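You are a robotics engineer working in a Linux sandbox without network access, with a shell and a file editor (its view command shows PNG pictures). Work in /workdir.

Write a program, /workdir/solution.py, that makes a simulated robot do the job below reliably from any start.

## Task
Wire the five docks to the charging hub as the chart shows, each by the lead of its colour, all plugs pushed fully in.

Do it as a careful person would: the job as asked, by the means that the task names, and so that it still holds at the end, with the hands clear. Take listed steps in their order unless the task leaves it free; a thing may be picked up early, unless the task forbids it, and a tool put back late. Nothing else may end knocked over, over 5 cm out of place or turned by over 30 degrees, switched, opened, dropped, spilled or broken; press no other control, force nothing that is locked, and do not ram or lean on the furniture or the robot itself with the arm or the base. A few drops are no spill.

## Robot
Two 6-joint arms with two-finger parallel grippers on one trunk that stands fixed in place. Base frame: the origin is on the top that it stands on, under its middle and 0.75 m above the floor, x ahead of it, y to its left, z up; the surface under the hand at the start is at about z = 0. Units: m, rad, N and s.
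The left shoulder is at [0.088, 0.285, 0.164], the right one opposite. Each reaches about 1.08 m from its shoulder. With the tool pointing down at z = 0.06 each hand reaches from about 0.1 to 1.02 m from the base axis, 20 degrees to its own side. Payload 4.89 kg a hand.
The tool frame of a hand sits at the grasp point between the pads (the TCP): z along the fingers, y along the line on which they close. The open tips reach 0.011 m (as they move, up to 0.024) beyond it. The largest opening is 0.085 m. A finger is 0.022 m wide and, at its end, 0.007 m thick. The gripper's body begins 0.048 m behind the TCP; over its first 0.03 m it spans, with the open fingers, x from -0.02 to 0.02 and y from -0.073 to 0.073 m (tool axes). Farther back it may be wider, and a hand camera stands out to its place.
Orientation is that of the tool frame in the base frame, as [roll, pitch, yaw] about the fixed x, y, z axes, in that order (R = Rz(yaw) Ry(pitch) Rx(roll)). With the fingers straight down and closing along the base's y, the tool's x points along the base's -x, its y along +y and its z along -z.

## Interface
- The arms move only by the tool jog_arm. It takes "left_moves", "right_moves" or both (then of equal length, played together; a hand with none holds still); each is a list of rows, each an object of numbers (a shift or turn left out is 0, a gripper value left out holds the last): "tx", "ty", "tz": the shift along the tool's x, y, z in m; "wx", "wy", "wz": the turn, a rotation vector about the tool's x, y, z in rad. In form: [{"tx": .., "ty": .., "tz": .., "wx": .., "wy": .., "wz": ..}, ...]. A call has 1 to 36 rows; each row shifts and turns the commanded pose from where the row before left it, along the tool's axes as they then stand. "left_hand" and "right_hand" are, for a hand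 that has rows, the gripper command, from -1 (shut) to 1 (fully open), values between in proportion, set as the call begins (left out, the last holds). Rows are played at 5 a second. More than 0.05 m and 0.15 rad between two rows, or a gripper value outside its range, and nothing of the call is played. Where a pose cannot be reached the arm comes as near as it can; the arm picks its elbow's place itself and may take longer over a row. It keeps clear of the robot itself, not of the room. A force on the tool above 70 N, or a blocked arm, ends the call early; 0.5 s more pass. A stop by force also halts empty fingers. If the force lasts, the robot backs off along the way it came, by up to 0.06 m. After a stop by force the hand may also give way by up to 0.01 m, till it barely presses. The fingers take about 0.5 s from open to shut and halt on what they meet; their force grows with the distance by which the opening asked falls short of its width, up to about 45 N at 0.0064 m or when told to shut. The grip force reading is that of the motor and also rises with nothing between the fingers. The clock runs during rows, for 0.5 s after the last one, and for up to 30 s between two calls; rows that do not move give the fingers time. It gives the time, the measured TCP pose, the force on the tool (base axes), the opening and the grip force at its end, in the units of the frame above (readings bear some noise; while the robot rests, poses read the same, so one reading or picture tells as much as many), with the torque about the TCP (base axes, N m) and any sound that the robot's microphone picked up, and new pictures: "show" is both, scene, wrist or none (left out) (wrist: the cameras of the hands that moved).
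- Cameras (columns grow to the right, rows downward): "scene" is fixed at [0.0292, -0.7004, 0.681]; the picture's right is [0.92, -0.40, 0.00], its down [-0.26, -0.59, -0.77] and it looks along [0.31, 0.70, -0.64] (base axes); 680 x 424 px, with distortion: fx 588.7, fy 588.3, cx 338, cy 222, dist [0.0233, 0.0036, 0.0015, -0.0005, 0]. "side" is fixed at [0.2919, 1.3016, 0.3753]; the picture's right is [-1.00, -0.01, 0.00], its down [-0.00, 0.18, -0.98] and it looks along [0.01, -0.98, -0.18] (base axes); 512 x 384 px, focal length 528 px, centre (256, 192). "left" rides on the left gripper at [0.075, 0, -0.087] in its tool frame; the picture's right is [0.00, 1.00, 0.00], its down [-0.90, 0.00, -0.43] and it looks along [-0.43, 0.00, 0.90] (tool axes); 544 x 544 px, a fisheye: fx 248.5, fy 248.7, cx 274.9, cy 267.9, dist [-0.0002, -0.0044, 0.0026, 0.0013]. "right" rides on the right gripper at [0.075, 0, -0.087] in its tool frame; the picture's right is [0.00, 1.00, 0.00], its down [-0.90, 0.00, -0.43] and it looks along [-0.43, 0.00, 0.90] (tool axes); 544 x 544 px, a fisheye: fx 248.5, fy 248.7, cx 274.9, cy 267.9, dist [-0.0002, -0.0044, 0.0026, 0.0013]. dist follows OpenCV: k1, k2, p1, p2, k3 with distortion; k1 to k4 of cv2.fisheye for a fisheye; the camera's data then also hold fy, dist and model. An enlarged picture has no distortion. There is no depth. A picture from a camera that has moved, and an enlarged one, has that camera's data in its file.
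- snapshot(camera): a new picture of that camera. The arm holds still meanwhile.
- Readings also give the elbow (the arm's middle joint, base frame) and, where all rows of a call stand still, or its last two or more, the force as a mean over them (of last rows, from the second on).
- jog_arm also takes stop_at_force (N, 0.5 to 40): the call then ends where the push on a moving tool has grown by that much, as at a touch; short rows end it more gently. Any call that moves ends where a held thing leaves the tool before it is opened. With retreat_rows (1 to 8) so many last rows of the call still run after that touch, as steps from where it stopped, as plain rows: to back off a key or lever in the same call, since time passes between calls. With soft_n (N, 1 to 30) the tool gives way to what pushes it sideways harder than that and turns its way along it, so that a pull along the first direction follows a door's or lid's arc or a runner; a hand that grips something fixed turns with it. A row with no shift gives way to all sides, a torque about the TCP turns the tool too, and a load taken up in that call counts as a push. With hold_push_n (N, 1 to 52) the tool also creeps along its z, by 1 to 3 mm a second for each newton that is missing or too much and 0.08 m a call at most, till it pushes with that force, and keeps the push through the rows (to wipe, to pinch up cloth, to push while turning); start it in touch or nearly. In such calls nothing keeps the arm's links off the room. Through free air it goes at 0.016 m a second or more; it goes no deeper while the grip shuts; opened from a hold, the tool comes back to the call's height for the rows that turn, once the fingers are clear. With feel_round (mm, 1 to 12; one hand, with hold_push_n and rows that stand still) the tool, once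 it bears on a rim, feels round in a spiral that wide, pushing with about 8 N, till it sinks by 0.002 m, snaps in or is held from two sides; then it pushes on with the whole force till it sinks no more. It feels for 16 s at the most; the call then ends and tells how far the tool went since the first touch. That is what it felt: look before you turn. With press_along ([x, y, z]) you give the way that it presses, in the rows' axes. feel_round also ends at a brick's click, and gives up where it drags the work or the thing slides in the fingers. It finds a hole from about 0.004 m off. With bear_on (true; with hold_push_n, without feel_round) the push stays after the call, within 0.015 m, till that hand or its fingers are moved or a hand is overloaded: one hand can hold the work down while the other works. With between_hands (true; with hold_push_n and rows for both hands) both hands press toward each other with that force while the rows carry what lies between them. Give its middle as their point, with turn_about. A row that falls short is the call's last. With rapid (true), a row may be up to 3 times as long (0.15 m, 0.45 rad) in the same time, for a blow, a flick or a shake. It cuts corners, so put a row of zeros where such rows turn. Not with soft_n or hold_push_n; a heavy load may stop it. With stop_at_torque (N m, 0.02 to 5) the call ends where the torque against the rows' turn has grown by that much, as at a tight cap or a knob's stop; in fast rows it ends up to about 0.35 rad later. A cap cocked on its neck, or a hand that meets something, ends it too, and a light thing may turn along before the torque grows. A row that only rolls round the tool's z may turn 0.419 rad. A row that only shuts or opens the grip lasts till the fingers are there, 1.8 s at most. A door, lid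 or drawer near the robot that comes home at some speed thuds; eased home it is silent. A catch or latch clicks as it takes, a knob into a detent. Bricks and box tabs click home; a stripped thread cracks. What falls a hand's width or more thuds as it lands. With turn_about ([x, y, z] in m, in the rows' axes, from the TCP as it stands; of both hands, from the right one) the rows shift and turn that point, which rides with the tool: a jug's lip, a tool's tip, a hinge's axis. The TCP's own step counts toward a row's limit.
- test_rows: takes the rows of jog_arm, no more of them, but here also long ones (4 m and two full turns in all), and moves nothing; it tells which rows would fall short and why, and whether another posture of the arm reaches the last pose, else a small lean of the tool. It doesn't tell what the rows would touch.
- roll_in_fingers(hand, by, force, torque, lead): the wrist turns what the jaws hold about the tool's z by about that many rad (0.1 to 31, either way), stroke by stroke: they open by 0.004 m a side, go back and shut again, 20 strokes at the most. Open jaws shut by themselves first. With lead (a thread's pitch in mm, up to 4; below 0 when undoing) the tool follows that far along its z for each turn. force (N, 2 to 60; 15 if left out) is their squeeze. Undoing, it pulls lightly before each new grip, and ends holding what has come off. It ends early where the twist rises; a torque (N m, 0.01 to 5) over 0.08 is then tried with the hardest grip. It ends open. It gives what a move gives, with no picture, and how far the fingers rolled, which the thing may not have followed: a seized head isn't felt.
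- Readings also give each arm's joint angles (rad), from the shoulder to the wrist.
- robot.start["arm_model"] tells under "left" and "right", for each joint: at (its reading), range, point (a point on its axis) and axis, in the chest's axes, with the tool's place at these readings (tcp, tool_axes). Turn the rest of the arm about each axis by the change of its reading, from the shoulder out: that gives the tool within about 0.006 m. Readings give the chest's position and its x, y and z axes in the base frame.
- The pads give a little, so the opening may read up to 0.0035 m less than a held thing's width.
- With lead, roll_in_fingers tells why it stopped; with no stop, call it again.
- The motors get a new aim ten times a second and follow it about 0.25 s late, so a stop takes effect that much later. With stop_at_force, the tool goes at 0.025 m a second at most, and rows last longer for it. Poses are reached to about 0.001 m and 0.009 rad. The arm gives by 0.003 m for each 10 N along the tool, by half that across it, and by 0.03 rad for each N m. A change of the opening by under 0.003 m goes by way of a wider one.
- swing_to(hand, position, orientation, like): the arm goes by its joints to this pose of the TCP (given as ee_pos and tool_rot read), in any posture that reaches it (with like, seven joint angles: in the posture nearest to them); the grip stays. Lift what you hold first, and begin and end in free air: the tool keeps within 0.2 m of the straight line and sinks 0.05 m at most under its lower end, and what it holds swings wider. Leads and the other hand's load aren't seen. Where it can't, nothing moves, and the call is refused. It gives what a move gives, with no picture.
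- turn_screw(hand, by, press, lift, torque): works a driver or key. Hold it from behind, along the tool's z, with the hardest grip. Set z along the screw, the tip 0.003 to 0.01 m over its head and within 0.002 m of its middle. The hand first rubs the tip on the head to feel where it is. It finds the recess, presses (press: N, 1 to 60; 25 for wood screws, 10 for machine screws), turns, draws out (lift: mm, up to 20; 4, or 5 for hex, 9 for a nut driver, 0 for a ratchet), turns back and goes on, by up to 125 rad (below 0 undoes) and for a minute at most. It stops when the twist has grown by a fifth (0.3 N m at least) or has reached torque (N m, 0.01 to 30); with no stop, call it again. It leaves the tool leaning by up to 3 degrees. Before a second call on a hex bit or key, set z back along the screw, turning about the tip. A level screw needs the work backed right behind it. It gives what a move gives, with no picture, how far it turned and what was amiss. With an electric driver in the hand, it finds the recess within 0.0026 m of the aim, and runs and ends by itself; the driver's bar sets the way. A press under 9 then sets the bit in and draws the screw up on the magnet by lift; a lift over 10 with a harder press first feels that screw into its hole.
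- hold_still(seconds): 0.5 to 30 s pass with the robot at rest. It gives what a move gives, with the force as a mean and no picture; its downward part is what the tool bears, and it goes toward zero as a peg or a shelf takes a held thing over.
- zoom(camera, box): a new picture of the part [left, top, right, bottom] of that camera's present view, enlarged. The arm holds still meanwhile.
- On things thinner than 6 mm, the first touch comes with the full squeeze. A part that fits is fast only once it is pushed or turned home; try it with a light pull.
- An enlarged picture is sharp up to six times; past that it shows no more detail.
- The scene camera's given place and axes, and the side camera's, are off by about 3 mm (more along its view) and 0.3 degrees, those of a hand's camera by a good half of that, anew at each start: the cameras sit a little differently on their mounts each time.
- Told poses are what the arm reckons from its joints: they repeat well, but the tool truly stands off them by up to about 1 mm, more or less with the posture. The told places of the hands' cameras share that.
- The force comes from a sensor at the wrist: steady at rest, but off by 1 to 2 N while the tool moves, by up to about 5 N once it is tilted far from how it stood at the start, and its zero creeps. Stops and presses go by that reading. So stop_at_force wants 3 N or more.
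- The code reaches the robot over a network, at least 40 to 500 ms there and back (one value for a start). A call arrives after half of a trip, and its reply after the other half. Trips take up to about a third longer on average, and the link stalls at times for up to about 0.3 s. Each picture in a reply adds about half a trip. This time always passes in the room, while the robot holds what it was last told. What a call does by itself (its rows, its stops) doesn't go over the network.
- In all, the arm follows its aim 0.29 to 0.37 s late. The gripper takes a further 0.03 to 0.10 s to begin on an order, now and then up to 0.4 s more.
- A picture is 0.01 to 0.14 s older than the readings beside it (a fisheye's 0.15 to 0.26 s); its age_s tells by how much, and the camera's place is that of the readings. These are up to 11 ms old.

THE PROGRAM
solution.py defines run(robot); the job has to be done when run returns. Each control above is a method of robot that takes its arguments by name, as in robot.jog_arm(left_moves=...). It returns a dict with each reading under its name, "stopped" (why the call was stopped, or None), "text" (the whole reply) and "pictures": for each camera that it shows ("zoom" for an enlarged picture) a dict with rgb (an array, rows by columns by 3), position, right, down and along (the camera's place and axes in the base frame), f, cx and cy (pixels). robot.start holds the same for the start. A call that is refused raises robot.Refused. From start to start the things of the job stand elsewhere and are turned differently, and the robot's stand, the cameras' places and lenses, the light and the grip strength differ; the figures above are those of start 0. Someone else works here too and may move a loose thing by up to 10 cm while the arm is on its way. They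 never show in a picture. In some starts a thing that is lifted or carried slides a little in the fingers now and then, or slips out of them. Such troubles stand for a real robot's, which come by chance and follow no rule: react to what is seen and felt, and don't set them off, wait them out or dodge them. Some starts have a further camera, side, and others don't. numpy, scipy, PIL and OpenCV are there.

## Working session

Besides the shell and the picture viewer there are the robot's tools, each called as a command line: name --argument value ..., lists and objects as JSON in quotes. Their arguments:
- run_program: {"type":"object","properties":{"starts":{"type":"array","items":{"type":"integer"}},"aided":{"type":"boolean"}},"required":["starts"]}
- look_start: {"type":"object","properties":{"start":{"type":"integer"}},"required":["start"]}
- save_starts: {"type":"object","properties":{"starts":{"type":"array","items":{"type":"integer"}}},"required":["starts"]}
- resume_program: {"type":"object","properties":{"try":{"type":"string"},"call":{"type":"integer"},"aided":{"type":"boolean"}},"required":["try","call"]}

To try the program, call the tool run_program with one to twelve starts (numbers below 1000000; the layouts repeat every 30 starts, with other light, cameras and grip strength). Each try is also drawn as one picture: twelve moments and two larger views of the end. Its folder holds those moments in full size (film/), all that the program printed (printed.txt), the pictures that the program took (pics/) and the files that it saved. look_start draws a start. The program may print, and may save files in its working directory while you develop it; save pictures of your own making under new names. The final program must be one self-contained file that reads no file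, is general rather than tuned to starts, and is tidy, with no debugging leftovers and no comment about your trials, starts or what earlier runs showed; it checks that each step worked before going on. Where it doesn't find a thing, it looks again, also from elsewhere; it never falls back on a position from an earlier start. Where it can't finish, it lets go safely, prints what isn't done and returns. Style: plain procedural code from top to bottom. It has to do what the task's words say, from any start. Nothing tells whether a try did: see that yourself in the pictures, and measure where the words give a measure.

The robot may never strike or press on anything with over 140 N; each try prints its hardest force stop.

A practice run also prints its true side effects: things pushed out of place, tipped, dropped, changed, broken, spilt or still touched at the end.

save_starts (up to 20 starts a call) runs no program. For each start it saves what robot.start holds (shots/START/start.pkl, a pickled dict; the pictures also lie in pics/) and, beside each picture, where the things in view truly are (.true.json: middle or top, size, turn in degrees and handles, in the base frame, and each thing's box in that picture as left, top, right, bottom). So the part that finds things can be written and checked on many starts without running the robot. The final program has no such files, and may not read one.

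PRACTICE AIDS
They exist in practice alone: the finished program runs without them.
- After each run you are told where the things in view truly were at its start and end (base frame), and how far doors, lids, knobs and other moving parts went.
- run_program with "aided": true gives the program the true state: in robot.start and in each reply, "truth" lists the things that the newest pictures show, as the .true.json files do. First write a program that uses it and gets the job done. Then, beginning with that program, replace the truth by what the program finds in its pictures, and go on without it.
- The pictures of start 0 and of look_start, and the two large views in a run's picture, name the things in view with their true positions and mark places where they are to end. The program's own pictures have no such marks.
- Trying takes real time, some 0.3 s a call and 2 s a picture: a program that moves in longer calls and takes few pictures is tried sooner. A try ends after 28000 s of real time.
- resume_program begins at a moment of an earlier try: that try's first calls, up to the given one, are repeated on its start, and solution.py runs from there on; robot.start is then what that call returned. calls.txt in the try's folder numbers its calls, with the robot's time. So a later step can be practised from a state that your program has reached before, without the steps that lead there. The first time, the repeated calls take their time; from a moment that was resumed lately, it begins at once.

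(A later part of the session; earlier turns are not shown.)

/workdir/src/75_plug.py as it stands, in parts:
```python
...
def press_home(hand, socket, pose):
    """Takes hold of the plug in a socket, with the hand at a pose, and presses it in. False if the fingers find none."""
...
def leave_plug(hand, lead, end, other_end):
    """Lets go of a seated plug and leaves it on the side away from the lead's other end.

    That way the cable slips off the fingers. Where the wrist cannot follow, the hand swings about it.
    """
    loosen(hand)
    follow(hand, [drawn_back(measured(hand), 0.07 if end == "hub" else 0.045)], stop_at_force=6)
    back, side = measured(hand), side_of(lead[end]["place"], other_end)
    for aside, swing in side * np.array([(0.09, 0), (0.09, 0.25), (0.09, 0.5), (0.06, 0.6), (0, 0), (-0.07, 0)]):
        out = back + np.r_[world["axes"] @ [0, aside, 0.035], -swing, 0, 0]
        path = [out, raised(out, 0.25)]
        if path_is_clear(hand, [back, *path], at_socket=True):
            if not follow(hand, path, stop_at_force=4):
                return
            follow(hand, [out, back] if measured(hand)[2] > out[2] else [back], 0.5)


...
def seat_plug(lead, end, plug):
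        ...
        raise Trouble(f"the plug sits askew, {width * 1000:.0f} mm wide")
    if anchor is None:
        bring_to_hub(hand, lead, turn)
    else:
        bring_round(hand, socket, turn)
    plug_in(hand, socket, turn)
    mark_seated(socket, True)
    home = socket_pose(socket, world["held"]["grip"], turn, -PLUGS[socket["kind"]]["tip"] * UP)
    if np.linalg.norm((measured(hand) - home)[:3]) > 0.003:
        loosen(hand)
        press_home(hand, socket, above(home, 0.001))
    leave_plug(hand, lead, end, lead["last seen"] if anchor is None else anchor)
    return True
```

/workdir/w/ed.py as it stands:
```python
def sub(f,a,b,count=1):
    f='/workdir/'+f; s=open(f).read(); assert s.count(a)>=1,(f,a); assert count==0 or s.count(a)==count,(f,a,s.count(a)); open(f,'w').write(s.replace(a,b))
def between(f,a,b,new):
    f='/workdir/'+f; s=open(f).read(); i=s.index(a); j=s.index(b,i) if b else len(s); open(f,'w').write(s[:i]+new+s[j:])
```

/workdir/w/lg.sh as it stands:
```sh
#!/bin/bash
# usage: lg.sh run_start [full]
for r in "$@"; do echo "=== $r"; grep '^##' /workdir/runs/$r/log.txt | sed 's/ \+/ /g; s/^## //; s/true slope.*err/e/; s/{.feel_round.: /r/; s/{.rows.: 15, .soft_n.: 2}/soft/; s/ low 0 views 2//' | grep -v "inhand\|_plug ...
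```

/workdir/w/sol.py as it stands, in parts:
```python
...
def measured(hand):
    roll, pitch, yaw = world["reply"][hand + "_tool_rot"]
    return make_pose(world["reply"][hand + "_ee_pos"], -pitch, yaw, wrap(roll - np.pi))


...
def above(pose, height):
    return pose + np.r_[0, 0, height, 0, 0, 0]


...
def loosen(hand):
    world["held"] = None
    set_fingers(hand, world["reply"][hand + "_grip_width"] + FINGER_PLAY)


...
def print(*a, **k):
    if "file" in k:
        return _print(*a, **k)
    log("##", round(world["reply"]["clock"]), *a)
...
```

```bash
cd /workdir && w/lg.sh 017_start37 | grep -A3 "red hub"; python3 - <<'EOF'
import json
for l in open('/workdir/runs/017_start37/truth.jsonl'):
    r=json.loads(l)
    for t in r['truth'] or []:
        if t['name']=='red wide plug' and t['centre'][2]>0.03: print(r['n'],t['centre'],t['tilt'],t['foot_top_z'],end=' | ')
EOF
```

```text
648 red hub wide pic 73 [0.097 0.058] [ -3. 1. -57.] mis 0.03 e [-1.5 0.9 -0.1]
717 press wide right 0 r4} [-1. 1. -6.5] {'snap'}
740 red dock flat pic 78 [0.171 0.14 ] [ 5. -1. 160.] mis 0.02 e [-0.3 -0.2 0.5]
778 press flat right 0 r4} [-1.2 0.4 -7. ] {'snap'}
268 [0.323, -0.01, 0.045] 3 [0.022, 0.067] | 269 [0.323, -0.01, 0.045] 3 [0.022, 0.067] | 271 [0.323, -0.01, 0.045] 3 [0.022, 0.067] | 274 [0.323, -0.01, 0.045] 3 [0.022, 0.067] | 278 [0.323, -0.01, 0.045] 3 [0.022, 0.067] | 291 [0.323, -0.01, 0.045] 2 [0.022, 0.067] | 292 [0.323, -0.01, 0.045] 2 [0.022, 0.067] | 293 [0.323, -0.01, 0.045] 2 [0.022, 0.067] | 295 [0.323, -0.01, 0.045] 2 [0.022, 0.067] | 300 [0.323, -0.01, 0.045] 2 [0.022, 0.067] | 304 [0.323, -0.01, 0.045] 2 [0.022, 0.067] | 327 [0.323, -0.01, 0.045] 2 [0.022, 0.067] | 328 [0.323, -0.01, 0.045] 2 [0.022, 0.067] | 330 [0.323, -0.01, 0.045] 2 [0.022, 0.067] |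 333 [0.323, -0.01, 0.045] 2 [0.022, 0.067] | 337 [0.323, -0.01, 0.045] 2 [0.022, 0.067] | 367 [0.323, -0.01, 0.045] 2 [0.022, 0.067] | 368 [0.323, -0.01, 0.045] 2 [0.022, 0.067] | 369 [0.323, -0.01, 0.045] 2 [0.022, 0.067] | 370 [0.323, -0.01, 0.045] 2 [0.022, 0.067] | 371 [0.323, -0.01, 0.045] 2 [0.022, 0.067] | 372 [0.323, -0.01, 0.045] 2 [0.022, 0.067] | 373 [0.323, -0.01, 0.045] 2 [0.022, 0.067] | 374 [0.323, -0.01, 0.045] 2 [0.022, 0.067] | 375 [0.323, -0.01, 0.045] 2 [0.022, 0.067] | 376 [0.323, -0.01, 0.045] 2 [0.022, 0.067] | 378 [0.323, -0.01, 0.045] 2 [0.022, 0.067] | 379 [0.323, -0.01, 0.045] 2 [0.022, 0.067] | 380 [0.323, -0.01, 0.045] 2 [0.022, 0.067] | 381 [0.323, -0.01, 0.045] 2 [0.022, 0.067] | 382 [0.323, -0.01, 0.045] 2 [0.022, 0.067] | 383 [0.323, -0.01, 0.045] 2 [0.022, 0.067] | 384 [0.323, -0.01, 0.045] 2 [0.022, 0.067] | 385 [0.323, -0.01, 0.045] 2 [0.022, 0.067] | 386 [0.323, -0.01, 0.045] 2 [0.022, 0.067] | 387 [0.323, -0.01, 0.045] 2 [0.022, 0.067] | 389 [0.323, -0.01, 0.045] 2 [0.022, 0.067] | 390 [0.323, -0.01, 0.045] 2 [0.022, 0.067] | 391 [0.323, -0.01, 0.045] 2 [0.022, 0.067] | 392 [0.323, -0.01, 0.045] 2 [0.022, 0.067] | 393 [0.323, -0.01, 0.045] 2 [0.022, 0.067] | 394 [0.323, -0.01, 0.045] 2 [0.022, 0.067] | 395 [0.323, -0.01, 0.045] 2 [0.022, 0.067] | 396 [0.323, -0.01, 0.045] 2 [0.022, 0.067] | 397 [0.323, -0.01, 0.045] 2 [0.022, 0.067] | 399 [0.323, -0.01, 0.045] 2 [0.022, 0.067] | 400 [0.323, -0.01, 0.045] 2 [0.022, 0.067] | 401 [0.323, -0.01, 0.045] 2 [0.022, 0.067] | 402 [0.323, -0.01, 0.045] 2 [0.022, 0.067] | 403 [0.323, -0.01, 0.045] 2 [0.022, 0.067] | 404 [0.323, -0.01, 0.045] 2 [0.022, 0.067] | 405 [0.323, -0.01, 0.045] 2 [0.022, 0.067] | 406 [0.323, -0.01, 0.045] 2 [0.022, 0.067] | 407 [0.323, -0.01, 0.045] 2 [0.022, 0.067] |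 409 [0.323, -0.01, 0.045] 2 [0.022, 0.067] | 410 [0.323, -0.01, 0.045] 2 [0.022, 0.067] | 411 [0.323, -0.01, 0.045] 2 [0.022, 0.067] | 412 [0.323, -0.01, 0.045] 2 [0.022, 0.067] | 413 [0.323, -0.01, 0.045] 2 [0.022, 0.067] | 414 [0.323, -0.01, 0.045] 2 [0.022, 0.067] | 415 [0.323, -0.01, 0.045] 2 [0.022, 0.067] | 417 [0.323, -0.01, 0.045] 2 [0.022, 0.067] | 420 [0.323, -0.01, 0.045] 2 [0.022, 0.067] | 424 [0.323, -0.01, 0.045] 2 [0.022, 0.067] | 432 [0.323, -0.01, 0.045] 2 [0.022, 0.067] | 433 [0.323, -0.01, 0.045] 2 [0.022, 0.067] | 434 [0.323, -0.01, 0.045] 2 [0.022, 0.067] | 435 [0.323, -0.01, 0.045] 2 [0.022, 0.067] | 436 [0.323, -0.01, 0.045] 2 [0.022, 0.067] | 437 [0.323, -0.01, 0.045] 2 [0.022, 0.067] | 438 [0.323, -0.01, 0.045] 2 [0.022, 0.067] | 440 [0.323, -0.01, 0.045] 2 [0.022, 0.067] | 444 [0.323, -0.01, 0.045] 2 [0.022, 0.067] | 448 [0.323, -0.01, 0.045] 2 [0.022, 0.067] | 455 [0.323, -0.01, 0.045] 2 [0.022, 0.067] | 456 [0.323, -0.01, 0.045] 2 [0.022, 0.067] | 457 [0.323, -0.01, 0.045] 2 [0.022, 0.067] | 458 [0.323, -0.01, 0.045] 2 [0.022, 0.067] | 459 [0.323, -0.01, 0.045] 2 [0.022, 0.067] | 460 [0.323, -0.01, 0.045] 2 [0.022, 0.067] | 461 [0.323, -0.01, 0.045] 2 [0.022, 0.067] | 463 [0.323, -0.01, 0.045] 2 [0.022, 0.067] | 466 [0.323, -0.01, 0.045] 2 [0.022, 0.067] | 470 [0.323, -0.01, 0.045] 2 [0.022, 0.067] | 477 [0.323, -0.01, 0.045] 2 [0.022, 0.067] | 478 [0.323, -0.01, 0.045] 2 [0.022, 0.067] | 479 [0.323, -0.01, 0.045] 2 [0.022, 0.067] | 480 [0.323, -0.01, 0.045] 2 [0.022, 0.067] | 481 [0.323, -0.01, 0.045] 2 [0.022, 0.067] | 482 [0.323, -0.01, 0.045] 2 [0.022, 0.067] | 483 [0.323, -0.01, 0.045] 2 [0.022, 0.067] | 485 [0.323, -0.01, 0.045] 2 [0.022, 0.067] | 488 [0.323, -0.01, 0.045] 2 [0.022, 0.067] | 492 [0.323, -0.01, 0.045] 2 [0.022, 0.067] |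 499 [0.323, -0.01, 0.045] 2 [0.022, 0.067] | 500 [0.323, -0.01, 0.045] 2 [0.022, 0.067] | 501 [0.323, -0.01, 0.045] 2 [0.022, 0.067] | 502 [0.323, -0.01, 0.045] 2 [0.022, 0.067] | 503 [0.323, -0.01, 0.045] 2 [0.022, 0.067] | 504 [0.323, -0.01, 0.045] 2 [0.022, 0.067] | 505 [0.323, -0.01, 0.045] 2 [0.022, 0.067] | 506 [0.323, -0.01, 0.045] 2 [0.022, 0.067] | 507 [0.323, -0.01, 0.045] 2 [0.022, 0.067] | 509 [0.323, -0.01, 0.045] 2 [0.022, 0.067] | 510 [0.323, -0.01, 0.045] 2 [0.022, 0.067] | 511 [0.323, -0.01, 0.045] 2 [0.022, 0.067] | 512 [0.323, -0.01, 0.045] 2 [0.022, 0.067] | 513 [0.323, -0.01, 0.045] 2 [0.022, 0.067] | 514 [0.323, -0.01, 0.045] 2 [0.022, 0.067] | 515 [0.323, -0.01, 0.045] 2 [0.022, 0.067] | 516 [0.323, -0.01, 0.045] 2 [0.022, 0.067] | 517 [0.323, -0.01, 0.045] 2 [0.022, 0.067] | 519 [0.323, -0.01, 0.045] 2 [0.022, 0.067] | 520 [0.323, -0.01, 0.045] 2 [0.022, 0.067] | 521 [0.323, -0.01, 0.045] 2 [0.022, 0.067] | 522 [0.323, -0.01, 0.045] 2 [0.022, 0.067] | 523 [0.323, -0.01, 0.045] 2 [0.022, 0.067] | 524 [0.323, -0.01, 0.045] 2 [0.022, 0.067] | 525 [0.323, -0.01, 0.045] 2 [0.022, 0.067] | 527 [0.323, -0.01, 0.045] 2 [0.022, 0.067] | 528 [0.323, -0.01, 0.045] 2 [0.022, 0.067] | 529 [0.323, -0.01, 0.045] 2 [0.022, 0.067] | 530 [0.323, -0.01, 0.045] 2 [0.022, 0.067] | 531 [0.323, -0.01, 0.045] 2 [0.022, 0.067] | 532 [0.323, -0.01, 0.045] 2 [0.022, 0.067] | 533 [0.323, -0.01, 0.045] 2 [0.022, 0.067] | 535 [0.323, -0.01, 0.045] 2 [0.022, 0.067] | 536 [0.323, -0.01, 0.045] 2 [0.022, 0.067] | 537 [0.323, -0.01, 0.045] 2 [0.022, 0.067] | 538 [0.323, -0.01, 0.045] 2 [0.022, 0.067] | 539 [0.323, -0.01, 0.045] 2 [0.022, 0.067] | 540 [0.323, -0.01, 0.045] 2 [0.022, 0.067] | 541 [0.323, -0.01, 0.045] 2 [0.022, 0.067] | 543 [0.323, -0.01, 0.045] 2 [0.022, 0.067] |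 545 [0.323, -0.01, 0.045] 2 [0.022, 0.067] | 547 [0.323, -0.01, 0.045] 2 [0.022, 0.067] | 548 [0.323, -0.01, 0.045] 2 [0.022, 0.067] | 549 [0.323, -0.01, 0.045] 2 [0.022, 0.067] | 550 [0.323, -0.01, 0.045] 2 [0.022, 0.067] | 551 [0.323, -0.01, 0.045] 2 [0.022, 0.067] | 552 [0.323, -0.01, 0.045] 2 [0.022, 0.067] | 553 [0.323, -0.01, 0.045] 2 [0.022, 0.067] | 555 [0.323, -0.01, 0.045] 2 [0.022, 0.067] | 556 [0.323, -0.01, 0.045] 2 [0.022, 0.067] | 557 [0.323, -0.01, 0.045] 2 [0.022, 0.067] | 558 [0.323, -0.01, 0.045] 2 [0.022, 0.067] | 559 [0.323, -0.01, 0.045] 2 [0.022, 0.067] | 560 [0.323, -0.01, 0.045] 2 [0.022, 0.067] | 561 [0.323, -0.01, 0.045] 2 [0.022, 0.067] | 563 [0.323, -0.01, 0.045] 2 [0.022, 0.067] | 564 [0.323, -0.01, 0.045] 2 [0.022, 0.067] | 565 [0.323, -0.01, 0.045] 2 [0.022, 0.067] | 566 [0.323, -0.01, 0.045] 2 [0.022, 0.067] | 567 [0.323, -0.01, 0.045] 2 [0.022, 0.067] | 568 [0.323, -0.01, 0.045] 2 [0.022, 0.067] | 569 [0.323, -0.01, 0.045] 2 [0.022, 0.067] | 571 [0.323, -0.01, 0.045] 2 [0.022, 0.067] | 572 [0.323, -0.01, 0.045] 2 [0.022, 0.067] | 573 [0.323, -0.01, 0.045] 2 [0.022, 0.067] | 574 [0.323, -0.01, 0.045] 2 [0.022, 0.067] | 575 [0.323, -0.01, 0.045] 2 [0.022, 0.067] | 576 [0.323, -0.01, 0.045] 2 [0.022, 0.067] | 577 [0.323, -0.01, 0.045] 2 [0.022, 0.067] | 579 [0.323, -0.01, 0.045] 2 [0.022, 0.067] | 581 [0.323, -0.01, 0.045] 2 [0.022, 0.067] | 582 [0.323, -0.01, 0.045] 2 [0.022, 0.067] | 583 [0.323, -0.01, 0.045] 2 [0.022, 0.067] | 584 [0.323, -0.01, 0.045] 2 [0.022, 0.067] | 585 [0.323, -0.01, 0.045] 2 [0.022, 0.067] | 586 [0.323, -0.01, 0.045] 2 [0.022, 0.067] | 587 [0.323, -0.01, 0.045] 2 [0.022, 0.067] | 589 [0.323, -0.01, 0.045] 2 [0.022, 0.067] | 590 [0.323, -0.01, 0.045] 2 [0.022, 0.067] | 591 [0.323, -0.01, 0.045] 2 [0.022, 0.067] |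 592 [0.323, -0.01, 0.045] 2 [0.022, 0.067] | 593 [0.323, -0.01, 0.045] 2 [0.022, 0.067] | 594 [0.323, -0.01, 0.045] 2 [0.022, 0.067] | 595 [0.323, -0.01, 0.045] 2 [0.022, 0.067] | 597 [0.323, -0.01, 0.045] 2 [0.022, 0.067] | 598 [0.323, -0.01, 0.045] 2 [0.022, 0.067] | 599 [0.323, -0.01, 0.045] 2 [0.022, 0.067] | 600 [0.323, -0.01, 0.045] 2 [0.022, 0.067] | 601 [0.323, -0.01, 0.045] 2 [0.022, 0.067] | 602 [0.323, -0.01, 0.045] 2 [0.022, 0.067] | 603 [0.323, -0.01, 0.045] 2 [0.022, 0.067] | 605 [0.323, -0.01, 0.045] 2 [0.022, 0.067] | 607 [0.323, -0.01, 0.045] 2 [0.022, 0.067] | 609 [0.323, -0.01, 0.045] 2 [0.022, 0.067] | 611 [0.323, -0.01, 0.045] 2 [0.022, 0.067] | 613 [0.323, -0.01, 0.045] 2 [0.022, 0.067] | 614 [0.323, -0.01, 0.045] 2 [0.022, 0.067] | 615 [0.323, -0.01, 0.045] 2 [0.022, 0.067] | 616 [0.323, -0.01, 0.045] 2 [0.022, 0.067] | 617 [0.323, -0.01, 0.045] 2 [0.022, 0.067] | 618 [0.323, -0.01, 0.045] 2 [0.022, 0.067] | 619 [0.323, -0.01, 0.045] 2 [0.022, 0.067] | 621 [0.323, -0.01, 0.045] 2 [0.022, 0.067] | 622 [0.323, -0.01, 0.045] 2 [0.022, 0.067] | 623 [0.323, -0.01, 0.045] 2 [0.022, 0.067] | 624 [0.323, -0.01, 0.045] 2 [0.022, 0.067] | 625 [0.323, -0.01, 0.045] 2 [0.022, 0.067] | 626 [0.323, -0.01, 0.045] 2 [0.022, 0.067] | 627 [0.323, -0.01, 0.045] 2 [0.022, 0.067] | 629 [0.323, -0.01, 0.045] 2 [0.022, 0.067] | 630 [0.323, -0.01, 0.045] 2 [0.022, 0.067] | 631 [0.323, -0.01, 0.045] 2 [0.022, 0.067] | 632 [0.323, -0.01, 0.045] 2 [0.022, 0.067] | 633 [0.323, -0.01, 0.045] 2 [0.022, 0.067] | 634 [0.323, -0.01, 0.045] 2 [0.022, 0.067] | 635 [0.323, -0.01, 0.045] 2 [0.022, 0.067] | 637 [0.323, -0.01, 0.045] 2 [0.022, 0.067] | 638 [0.323, -0.01, 0.045] 2 [0.022, 0.067] | 639 [0.323, -0.01, 0.045] 2 [0.022, 0.067] | 640 [0.323, -0.01, 0.045] 2 [0.022, 0.067] |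 641 [0.323, -0.01, 0.045] 2 [0.022, 0.067] | 642 [0.323, -0.01, 0.045] 2 [0.022, 0.067] | 643 [0.323, -0.01, 0.045] 2 [0.022, 0.067] | 645 [0.323, -0.01, 0.045] 2 [0.022, 0.067] | 647 [0.323, -0.01, 0.045] 2 [0.022, 0.067] | 648 [0.323, -0.01, 0.045] 2 [0.022, 0.067] | 649 [0.323, -0.01, 0.045] 2 [0.022, 0.067] | 650 [0.323, -0.01, 0.045] 2 [0.022, 0.067] | 651 [0.323, -0.01, 0.045] 2 [0.022, 0.067] | 652 [0.323, -0.01, 0.045] 2 [0.022, 0.067] | 653 [0.323, -0.01, 0.045] 2 [0.022, 0.067] | 655 [0.323, -0.01, 0.045] 2 [0.022, 0.067] | 656 [0.323, -0.01, 0.045] 2 [0.022, 0.067] | 657 [0.323, -0.01, 0.045] 2 [0.022, 0.067] | 658 [0.323, -0.01, 0.045] 2 [0.022, 0.067] | 659 [0.323, -0.01, 0.045] 2 [0.022, 0.067] | 660 [0.323, -0.01, 0.045] 2 [0.022, 0.067] | 661 [0.323, -0.01, 0.045] 2 [0.022, 0.067] | 663 [0.323, -0.01, 0.045] 2 [0.022, 0.067] | 664 [0.323, -0.01, 0.045] 2 [0.022, 0.067] | 665 [0.323, -0.01, 0.045] 2 [0.022, 0.067] | 666 [0.323, -0.01, 0.045] 2 [0.022, 0.067] | 667 [0.323, -0.01, 0.045] 2 [0.022, 0.067] | 668 [0.323, -0.01, 0.045] 2 [0.022, 0.067] | 669 [0.323, -0.01, 0.045] 2 [0.022, 0.067] | 671 [0.323, -0.01, 0.045] 2 [0.022, 0.067] | 673 [0.323, -0.01, 0.045] 2 [0.022, 0.067] | 675 [0.323, -0.01, 0.045] 2 [0.022, 0.067] | 677 [0.323, -0.01, 0.045] 2 [0.022, 0.067] | 679 [0.323, -0.01, 0.045] 2 [0.022, 0.067] | 680 [0.323, -0.01, 0.045] 2 [0.022, 0.067] | 681 [0.323, -0.01, 0.045] 2 [0.022, 0.067] | 682 [0.323, -0.01, 0.045] 2 [0.022, 0.067] | 683 [0.323, -0.01, 0.045] 2 [0.022, 0.067] | 684 [0.323, -0.01, 0.045] 2 [0.022, 0.067] | 685 [0.323, -0.01, 0.045] 2 [0.022, 0.067] | 687 [0.323, -0.01, 0.045] 2 [0.022, 0.067] | 688 [0.323, -0.01, 0.045] 2 [0.022, 0.067] | 689 [0.323, -0.01, 0.045] 2 [0.022, 0.067] | 690 [0.323, -0.01, 0.045] 2 [0.022, 0.067] |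 691 [0.323, -0.01, 0.045] 2 [0.022, 0.067] | 692 [0.323, -0.01, 0.045] 2 [0.022, 0.067] | 693 [0.323, -0.01, 0.045] 2 [0.022, 0.067] | 695 [0.323, -0.01, 0.045] 2 [0.022, 0.067] | 696 [0.323, -0.01, 0.045] 2 [0.022, 0.067] | 697 [0.323, -0.01, 0.045] 2 [0.022, 0.067] | 698 [0.323, -0.01, 0.045] 2 [0.022, 0.067] | 699 [0.323, -0.01, 0.045] 2 [0.022, 0.067] | 700 [0.323, -0.01, 0.045] 2 [0.022, 0.067] | 701 [0.323, -0.01, 0.045] 2 [0.022, 0.067] | 703 [0.323, -0.01, 0.045] 2 [0.022, 0.067] | 704 [0.323, -0.01, 0.045] 2 [0.022, 0.067] | 705 [0.323, -0.01, 0.045] 2 [0.022, 0.067] | 706 [0.323, -0.01, 0.045] 2 [0.022, 0.067] | 707 [0.323, -0.01, 0.045] 2 [0.022, 0.067] | 708 [0.323, -0.01, 0.045] 2 [0.022, 0.067] | 709 [0.323, -0.01, 0.045] 2 [0.022, 0.067] | 711 [0.323, -0.01, 0.045] 2 [0.022, 0.067] | 713 [0.323, -0.01, 0.045] 2 [0.022, 0.067] | 715 [0.323, -0.01, 0.045] 2 [0.022, 0.067] | 716 [0.323, -0.01, 0.045] 2 [0.022, 0.067] | 717 [0.323, -0.01, 0.045] 2 [0.022, 0.067] | 718 [0.323, -0.01, 0.045] 2 [0.022, 0.067] | 719 [0.323, -0.01, 0.045] 2 [0.022, 0.067] | 720 [0.323, -0.01, 0.045] 2 [0.022, 0.067] | 721 [0.323, -0.01, 0.045] 2 [0.022, 0.067] | 723 [0.323, -0.01, 0.045] 2 [0.022, 0.067] | 724 [0.323, -0.01, 0.045] 2 [0.022, 0.067] | 725 [0.323, -0.01, 0.045] 2 [0.022, 0.067] | 726 [0.323, -0.01, 0.045] 2 [0.022, 0.067] | 727 [0.323, -0.01, 0.045] 2 [0.022, 0.067] | 728 [0.323, -0.01, 0.045] 2 [0.022, 0.067] | 729 [0.323, -0.01, 0.045] 2 [0.022, 0.067] | 731 [0.323, -0.01, 0.045] 2 [0.022, 0.067] | 732 [0.323, -0.01, 0.045] 2 [0.022, 0.067] | 733 [0.323, -0.01, 0.045] 2 [0.022, 0.067] | 734 [0.323, -0.01, 0.045] 2 [0.022, 0.067] | 735 [0.323, -0.01, 0.045] 2 [0.022, 0.067] | 736 [0.323, -0.01, 0.045] 2 [0.022, 0.067] | 737 [0.323, -0.01, 0.045] 2 [0.022, 0.067] |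 739 [0.323, -0.01, 0.045] 2 [0.022, 0.067] | 741 [0.323, -0.01, 0.045] 2 [0.022, 0.067] | 743 [0.323, -0.01, 0.045] 2 [0.022, 0.067] | 745 [0.323, -0.01, 0.045] 2 [0.022, 0.067] | 747 [0.323, -0.01, 0.045] 2 [0.022, 0.067] | 748 [0.323, -0.01, 0.045] 2 [0.022, 0.067] | 749 [0.323, -0.01, 0.045] 2 [0.022, 0.067] | 750 [0.323, -0.01, 0.045] 2 [0.022, 0.067] | 751 [0.323, -0.01, 0.045] 2 [0.022, 0.067] | 752 [0.323, -0.01, 0.045] 2 [0.022, 0.067] | 753 [0.323, -0.01, 0.045] 2 [0.022, 0.067] | 755 [0.323, -0.01, 0.045] 2 [0.022, 0.067] | 756 [0.323, -0.01, 0.045] 2 [0.022, 0.067] | 757 [0.323, -0.01, 0.045] 2 [0.022, 0.067] | 758 [0.323, -0.01, 0.045] 2 [0.022, 0.067] | 759 [0.323, -0.01, 0.045] 2 [0.022, 0.067] | 760 [0.323, -0.01, 0.045] 2 [0.022, 0.067] | 761 [0.323, -0.01, 0.045] 2 [0.022, 0.067] | 763 [0.323, -0.01, 0.045] 2 [0.022, 0.067] | 764 [0.323, -0.01, 0.045] 2 [0.022, 0.067] | 765 [0.323, -0.01, 0.045] 2 [0.022, 0.067] | 766 [0.323, -0.01, 0.045] 2 [0.022, 0.067] | 767 [0.323, -0.01, 0.045] 2 [0.022, 0.067] | 768 [0.323, -0.01, 0.045] 2 [0.022, 0.067] | 769 [0.323, -0.01, 0.045] 2 [0.022, 0.067] | 771 [0.323, -0.01, 0.045] 2 [0.022, 0.067] | 772 [0.323, -0.01, 0.045] 2 [0.022, 0.067] | 773 [0.323, -0.01, 0.045] 2 [0.022, 0.067] | 774 [0.323, -0.01, 0.045] 2 [0.022, 0.067] | 775 [0.323, -0.01, 0.045] 2 [0.022, 0.067] | 776 [0.323, -0.01, 0.045] 2 [0.022, 0.067] | 777 [0.323, -0.01, 0.045] 2 [0.022, 0.067] | 779 [0.323, -0.01, 0.045] 2 [0.022, 0.067] | 781 [0.323, -0.01, 0.045] 2 [0.022, 0.067] | 783 [0.323, -0.01, 0.045] 2 [0.022, 0.067] | 784 [0.323, -0.01, 0.045] 2 [0.022, 0.067] | 785 [0.323, -0.01, 0.045] 2 [0.022, 0.067] | 786 [0.323, -0.01, 0.045] 2 [0.022, 0.067] | 787 [0.323, -0.01, 0.045] 2 [0.022, 0.067] | 788 [0.323, -0.01, 0.045] 2 [0.022, 0.067] |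 789 [0.323, -0.01, 0.045] 2 [0.022, 0.067] | 791 [0.323, -0.01, 0.045] 2 [0.022, 0.067] | 792 [0.323, -0.01, 0.045] 2 [0.022, 0.067] | 793 [0.323, -0.01, 0.045] 2 [0.022, 0.067] | 794 [0.323, -0.01, 0.045] 2 [0.022, 0.067] | 795 [0.323, -0.01, 0.045] 2 [0.022, 0.067] | 796 [0.323, -0.01, 0.045] 2 [0.022, 0.067] | 797 [0.323, -0.01, 0.045] 2 [0.022, 0.067] | 799 [0.323, -0.01, 0.045] 2 [0.022, 0.067] | 800 [0.323, -0.01, 0.045] 2 [0.022, 0.067] | 801 [0.323, -0.01, 0.045] 2 [0.022, 0.067] | 802 [0.323, -0.01, 0.045] 2 [0.022, 0.067] | 803 [0.323, -0.01, 0.045] 2 [0.022, 0.067] | 804 [0.323, -0.01, 0.045] 2 [0.022, 0.067] | 805 [0.323, -0.01, 0.045] 2 [0.022, 0.067] | 807 [0.323, -0.01, 0.045] 2 [0.022, 0.067] | 809 [0.323, -0.01, 0.045] 2 [0.022, 0.067] | 811 [0.323, -0.01, 0.045] 2 [0.022, 0.067] | 812 [0.323, -0.01, 0.045] 2 [0.022, 0.067] | 813 [0.323, -0.01, 0.045] 2 [0.022, 0.067] | 814 [0.323, -0.01, 0.045] 2 [0.022, 0.067] | 815 [0.323, -0.01, 0.045] 2 [0.022, 0.067] | 816 [0.323, -0.01, 0.045] 2 [0.022, 0.067] | 817 [0.323, -0.01, 0.045] 2 [0.022, 0.067] | 819 [0.323, -0.01, 0.045] 2 [0.022, 0.067] | 820 [0.323, -0.01, 0.045] 2 [0.022, 0.067] | 821 [0.323, -0.01, 0.045] 2 [0.022, 0.067] | 822 [0.323, -0.01, 0.045] 2 [0.022, 0.067] | 823 [0.323, -0.01, 0.045] 2 [0.022, 0.067] | 824 [0.323, -0.01, 0.045] 2 [0.022, 0.067] | 825 [0.323, -0.01, 0.045] 2 [0.022, 0.067] | 827 [0.323, -0.01, 0.045] 2 [0.022, 0.067] | 828 [0.323, -0.01, 0.045] 2 [0.022, 0.067] | 829 [0.323, -0.01, 0.045] 2 [0.022, 0.067] | 830 [0.323, -0.01, 0.045] 2 [0.022, 0.067] | 831 [0.323, -0.01, 0.045] 2 [0.022, 0.067] | 832 [0.323, -0.01, 0.045] 2 [0.022, 0.067] | 833 [0.323, -0.01, 0.045] 2 [0.022, 0.067] | 835 [0.323, -0.01, 0.045] 2 [0.022, 0.067] | 836 [0.323, -0.01, 0.045] 2 [0.022, 0.067] |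 837 [0.323, -0.01, 0.045] 2 [0.022, 0.067] | 838 [0.323, -0.01, 0.045] 2 [0.022, 0.067] | 839 [0.323, -0.01, 0.045] 2 [0.022, 0.067] | 840 [0.323, -0.01, 0.045] 2 [0.022, 0.067] | 841 [0.323, -0.01, 0.045] 2 [0.022, 0.067] | 843 [0.323, -0.01, 0.045] 2 [0.022, 0.067] | 844 [0.323, -0.01, 0.045] 2 [0.022, 0.067] | 845 [0.323, -0.01, 0.045] 2 [0.022, 0.067] | 846 [0.323, -0.01, 0.045] 2 [0.022, 0.067] | 847 [0.323, -0.01, 0.045] 2 [0.022, 0.067] | 848 [0.323, -0.01, 0.045] 2 [0.022, 0.067] | 849 [0.323, -0.01, 0.045] 2 [0.022, 0.067] | 851 [0.323, -0.01, 0.045] 2 [0.022, 0.067] | 852 [0.323, -0.01, 0.045] 2 [0.022, 0.067] | 853 [0.323, -0.01, 0.045] 2 [0.022, 0.067] | 854 [0.323, -0.01, 0.045] 2 [0.022, 0.067] | 855 [0.323, -0.01, 0.045] 2 [0.022, 0.067] | 856 [0.323, -0.01, 0.045] 2 [0.022, 0.067] | 857 [0.323, -0.01, 0.045] 2 [0.022, 0.067] | 859 [0.323, -0.01, 0.045] 2 [0.022, 0.067] | 860 [0.323, -0.01, 0.045] 2 [0.022, 0.067] | 861 [0.323, -0.01, 0.045] 2 [0.022, 0.067] | 862 [0.323, -0.01, 0.045] 2 [0.022, 0.067] | 863 [0.323, -0.01, 0.045] 2 [0.022, 0.067] | 864 [0.323, -0.01, 0.045] 2 [0.022, 0.067] | 865 [0.323, -0.01, 0.045] 2 [0.022, 0.067] | 867 [0.323, -0.01, 0.045] 2 [0.022, 0.067] | 869 [0.323, -0.01, 0.045] 2 [0.022, 0.067] | 871 [0.323, -0.01, 0.045] 2 [0.022, 0.067] | 873 [0.323, -0.01, 0.045] 2 [0.022, 0.067] | 875 [0.323, -0.01, 0.045] 2 [0.022, 0.067] | 876 [0.323, -0.01, 0.045] 2 [0.022, 0.067] | 877 [0.323, -0.01, 0.045] 2 [0.022, 0.067] | 878 [0.323, -0.01, 0.045] 2 [0.022, 0.067] | 879 [0.323, -0.01, 0.045] 2 [0.022, 0.067] | 880 [0.323, -0.01, 0.045] 2 [0.022, 0.067] | 881 [0.323, -0.01, 0.045] 2 [0.022, 0.067] | 883 [0.323, -0.01, 0.045] 2 [0.022, 0.067] | 884 [0.323, -0.01, 0.045] 2 [0.022, 0.067] | 885 [0.323, -0.01, 0.045] 2 [0.022, 0.067] |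 886 [0.323, -0.01, 0.045] 2 [0.022, 0.067] | 887 [0.323, -0.01, 0.045] 2 [0.022, 0.067] | 888 [0.323, -0.01, 0.045] 2 [0.022, 0.067] | 889 [0.323, -0.01, 0.045] 2 [0.022, 0.067] | 891 [0.323, -0.01, 0.045] 2 [0.022, 0.067] | 892 [0.323, -0.01, 0.045] 2 [0.022, 0.067] | 893 [0.323, -0.01, 0.045] 2 [0.022, 0.067] | 894 [0.323, -0.01, 0.045] 2 [0.022, 0.067] | 895 [0.323, -0.01, 0.045] 2 [0.022, 0.067] | 896 [0.323, -0.01, 0.045] 2 [0.022, 0.067] | 897 [0.323, -0.01, 0.045] 2 [0.022, 0.067] | 899 [0.323, -0.01, 0.045] 2 [0.022, 0.067] | 900 [0.323, -0.01, 0.045] 2 [0.022, 0.067] | 901 [0.323, -0.01, 0.045] 2 [0.022, 0.067] | 902 [0.323, -0.01, 0.045] 2 [0.022, 0.067] | 903 [0.323, -0.01, 0.045] 2 [0.022, 0.067] | 904 [0.323, -0.01, 0.045] 2 [0.022, 0.067] | 905 [0.323, -0.01, 0.045] 2 [0.022, 0.067] | 907 [0.323, -0.01, 0.045] 2 [0.022, 0.067] | 909 [0.323, -0.01, 0.045] 2 [0.022, 0.067] | 910 [0.323, -0.01, 0.045] 2 [0.022, 0.067] | 911 [0.323, -0.01, 0.045] 2 [0.022, 0.067] | 912 [0.323, -0.01, 0.045] 2 [0.022, 0.067] | 913 [0.323, -0.01, 0.045] 2 [0.022, 0.067] | 914 [0.323, -0.01, 0.045] 2 [0.022, 0.067] | 915 [0.323, -0.01, 0.045] 2 [0.022, 0.067] | 917 [0.323, -0.01, 0.045] 2 [0.022, 0.067] | 918 [0.323, -0.01, 0.045] 2 [0.022, 0.067] | 919 [0.323, -0.01, 0.045] 2 [0.022, 0.067] | 920 [0.323, -0.01, 0.045] 2 [0.022, 0.067] | 921 [0.323, -0.01, 0.045] 2 [0.022, 0.067] | 922 [0.323, -0.01, 0.045] 2 [0.022, 0.067] | 923 [0.323, -0.01, 0.045] 2 [0.022, 0.067] | 925 [0.323, -0.01, 0.045] 2 [0.022, 0.067] | 926 [0.323, -0.01, 0.045] 2 [0.022, 0.067] | 927 [0.323, -0.01, 0.045] 2 [0.022, 0.067] | 928 [0.323, -0.01, 0.045] 2 [0.022, 0.067] | 929 [0.323, -0.01, 0.045] 2 [0.022, 0.067] | 930 [0.323, -0.01, 0.045] 2 [0.022, 0.067] | 931 [0.323, -0.01, 0.045] 2 [0.022, 0.067] |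 933 [0.323, -0.01, 0.045] 2 [0.022, 0.067] | 935 [0.323, -0.01, 0.045] 2 [0.022, 0.067] | 937 [0.323, -0.01, 0.045] 2 [0.022, 0.067] | 939 [0.323, -0.01, 0.045] 2 [0.022, 0.067] | 941 [0.323, -0.01, 0.045] 2 [0.022, 0.067] | 942 [0.323, -0.01, 0.045] 2 [0.022, 0.067] | 943 [0.323, -0.01, 0.045] 2 [0.022, 0.067] | 944 [0.323, -0.01, 0.045] 2 [0.022, 0.067] | 945 [0.323, -0.01, 0.045] 2 [0.022, 0.067] | 946 [0.323, -0.01, 0.045] 2 [0.022, 0.067] | 947 [0.323, -0.01, 0.045] 2 [0.022, 0.067] | 
```

```bash
cd /workdir && python3 - <<'EOF'
import sys; sys.path.insert(0,'w')
from ed import *
sub('src/75_plug.py','''    if np.linalg.norm((measured(hand) - home)[:3]) > 0.003:
        loosen(hand)
        press_home(hand, socket, above(home, 0.001))
''','''    loosen(hand)
    press_home(hand, socket, above(home, 0.001))
''')
EOF
grep -l "slipped\|left the" runs/*/log.txt; grep -h "slipped\|leaves the\|left the\|has left" runs/*/log.txt | cut -c1-250 | head -20;  w/lg.sh 012_start34 | tail -32; sed -n 1,75p src/60_plugs.py
```

```text
runs/012_start34/log.txt
  [103] t=190.7 left n=33 [0.173  0.161  0.0591] [  0.1  12.2 163.3] F=[0.2, 0.6, -0.5] w=0.0  ['heard: thud', 'stopped in row 16 (left hand): the held thing left the tool; the commanded pose is now the measured one']
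## 191 yellow lead, dock end: the lead slipped in the fingers
  [371] t=728.8 right n=8 [0.1838 0.1178 0.14  ] [  0.   55.1 165.9] F=[2.1, -1.4, -3.5] w=0.0  ['heard: thud', 'stopped in row 8 (right hand): the held thing left the tool; the commanded pose is now the measured one']
## 729 red lead, dock end: the lead slipped in the fingers
455 round left extra -0.2 depth 10.3 ['snap'] off [-0.6212 -0.28 ]
468 red hub wide pic 81 [0.075 0.055] [ 0. 0. -52.] low 0 views 1 mis 0.03 e [-0.9 0.6 -0.5]
473 red lead, hub end: no free way for the right hand
482 red hub wide pic 85 [0.076 0.055] [ -3. 0. -52.] mis 0.03 e [-0.6 0.7 -0.1]
522 red hub wide pic 91 [0.128 0.121] [ -1. -1. -136.] mis 0.2 e [ 0.8 0.6 -0.3]
554 red hub wide pic 101 [0.159 0.096] [ 1. 1. -126.] mis 0.23 e [ 0.2 0.8 -0.1]
584 red hub wide pic 107 [0.12 0.144] [ -6. -3. -165.] mis 0.09 e [1.5 0.1 0.7]
637 wide left extra 1.8 depth 9.9 ['snap'] off [-1.4542 -0.1546]
648 red dock flat pic 113 [0.201 0.248] [ 0. 1. 149.] mis 0.02 e [ 1.2 -0.5 0.3]
681 red dock flat pic 118 [0.159 0.098] [ -0. -1. -160.] mis 0.02 e [0.9 0.3 0.1]
709 red dock flat pic 123 [0.12 0.144] [ 4. -0. 166.] mis 0.02 e [ 0.5 -0.5 0.3]
729 red lead, dock end: the lead slipped in the fingers
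738 red dock flat pic 128 [0.19 0.01] [ -5. -0. -130.] mis 0.01 e [-0.2 0.5 0.5]
768 red dock flat pic 133 [0.12 0.072] [ -2. 0. -166.] mis 0.01 e [ 1.1 -0.4 0.2]
808 flat right extra 0.9 depth 7.3 ['snap'] off [-0.9586 0.7147]
820 green hub wide pic 140 [ 0.151 -0.065] [ 4. -1. 77.] mis 0.01 e [-0.2 -0.6 0.2]
853 green hub wide pic 146 [0.186 0.095] [ 3. -1. 55.] mis 0.01 e [-0.5 -1.2 0. ]
887 green hub wide pic 152 [0.146 0.145] [ 2. -0. 71.] mis 0.02 e [-0.4 -1. -0.2]
922 green hub wide pic 158 [0.204 0.118] [ 2. -1. 51.] mis 0.01 e [-0.5 -0.7 -0.1]
955 green hub wide pic 164 [0.184 0.191] [ 3. -0. 73.] mis 0.01 e [ 0.4 -0.8 -0.1]
1020 wide left extra 1.9 depth 9.7 ['snap'] off [-0.7237 0.1465]
1032 green dock flat pic 170 [0.164 0.099] [ -0. 0. 166.] mis 0.01 e [ 0.3 -0. 0. ]
1064 green dock flat pic 175 [0.194 0.166] [ 3. 4. 134.] mis 0.01 e [ 0.5 -1.2 0.4]
1099 flat left extra 1.5 depth 7.4 ['snap'] off [-0.9633 -0.1968]
1112 white hub wide pic 182 [ 0.228 -0.164] [ 3. -1. 87.] mis 0.03 e [-0.7 -1. -0. ]
1151 white hub wide pic 188 [ 0.187 -0.119] [ 4. -1. 103.] mis 0.03 e [-1.1 -0.6 0.2]
1182 white hub wide pic 194 [ 0.167 -0.096] [ 7. -1. 102.] mis 0.03 e [-0.6 -0.6 0.5]
1214 white hub wide pic 200 [ 0.125 -0.115] [-30. -6. 115.] mis 0.1 e [-0.1 -0.3 3.7]
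1231 white lead, hub end: the fingers hold 0 mm
1242 white hub wide pic 205 [ 0.139 -0.112] [ 11. -1. 101.] mis 0.04 e [-1.1 -0.2 1.1]
1277 white hub wide pic 211 [ 0.2 -0.183] [ 4. -1. 131.] mis 0.03 e [-0.9 -0.4 0.1]
CAP
# ---------------------------------------------------------------- seeing plugs

# Logarithmic colour against the table's wood: red over green, blue over green, brightness.
TINTS = {
    "wood": (0.0, 0.0, 0.0), "shade": (0.0, 0.0, -0.7), "dark": (-0.1, 0.3, -1.0), "grey": (-0.1, 0.3, -0.4),
    "white": (-0.11, 0.31, 0.3), "red": (0.55, 0.2, -0.45), "green": (-0.58, -0.06, 0.0),
    "blue": (-0.42, 0.72, -0.25), "yellow": (0.06, -0.48, 0.15),
}
# Places in a plug's middle plane: ahead of its body's front face, and across.
AHEAD, ACROSS = grid(np.array([-0.014, 0.0]), [1, 0], [0, 1], (0.056, 0.03), 0.0005).transpose(2, 0, 1)


def log_colour(image):
    red, green, blue = np.moveaxis(np.log(np.asarray(image, np.float32) + 8), -1, 0)
    return np.stack([red - green, blue - green, green], axis=-1)


def wood_in(image):
    """The table's colour: yellower than most else in a picture, but less so than a yellow lead."""
    colours = log_colour(cv2.blur(image, (3, 3))[::3, ::3]).reshape(-1, 3)
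    colours = colours[colours[:, 2] >= min(3.9, np.median(colours[:, 2]))]
    low, high = np.percentile(colours[:, 1], [18, 45])
    return np.median(colours[(colours[:, 1] >= low) & (colours[:, 1] <= high)], axis=0)


def tint_shares(image, wood):
    """For each tint, how surely each pixel has it."""
    colour = log_colour(cv2.GaussianBlur(image, (0, 0), 0.8)) - wood
    apart = np.array([(((colour - tint) * [1, 1, 0.4]) ** 2).sum(axis=-1) for tint in TINTS.values()], np.float32)
    odds = np.exp((apart.min(axis=0) - apart) / 0.03)
    return dict(zip(TINTS, odds / odds.sum(axis=0)))


def lead_in(view, colour):
    """A close view with the pixels of a lead's colour and those of the bare table."""
    shares = tint_shares(view["rgb"], wood_in(view["rgb"]))
    share = shares[colour] + shares["grey"] * (colour == "white")
    return {"view": view, "share": cv2.GaussianBlur(share, (0, 0), 1.5), "bare": shares["wood"] + shares["shade"]}


def behind_fixture(view, points):
    """Which points a view cannot show for the hub, the docks and what stands behind them."""
    start, ends = to_station(eye(view)[0]), to_station(points)
    hidden = np.zeros(points.shape[:-1], bool)
    for box in world["fixtures"]:
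        crossings = np.array([(corner - start) / (ends - start + 1e-9) for corner in box])
        enters, leaves = crossings.min(axis=0).max(axis=-1), crossings.max(axis=0).min(axis=-1)
        hidden |= (enters < leaves) & (enters < 1)
    return hidden


def table_map(view):
    """The table before the docks as a view shows it: points, tint shares, and where it is hidden."""
    points, image = top_view(view, [0.24, 0.0, 0.005], (0.72, 1.3), 0.0015)
    hidden = behind_fixture(view, points) | (image.max(axis=2) < 12)
    wood = wood_in(top_view(view, eye(view)[0] * [1, 1, 0], (0.3, 0.4), 0.002)[1])
    colour = log_colour(image) - wood
    woody = ((abs(colour) < [0.22, 0.22, 0.6]).all(axis=2) & ~hidden).astype(np.float32)[..., None]
    local = cv2.blur(colour * woody, (45, 45)) / (cv2.blur(woody, (45, 45))[..., None] + 0.02)
    return points, tint_shares(image, wood + local), hidden


def plug_spots(table, colour):
    """Places where a blob of the colour might be a plug, the likeliest first."""
    points, shares, hidden = table
    size, step = (0.045, 0.045), 0.0015
    core, ring = disc_shape(size, step, 0.009), disc_shape(size, step, 0.044) - disc_shape(size, step, 0.03)
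    score = cv2.filter2D(shares[colour], -1, core / core.sum() - ring / ring.sum()) - 0.2 * hidden
    score -= 0.5 * cv2.filter2D(1 - shares["wood"] - shares["shade"], -1, ring / ring.sum())
    spots = []
    while len(spots) < 6:
        row, column, best = peak(score)
        if best < 0.2:
            break
        spots.append(grid_point(points, row, column))
```

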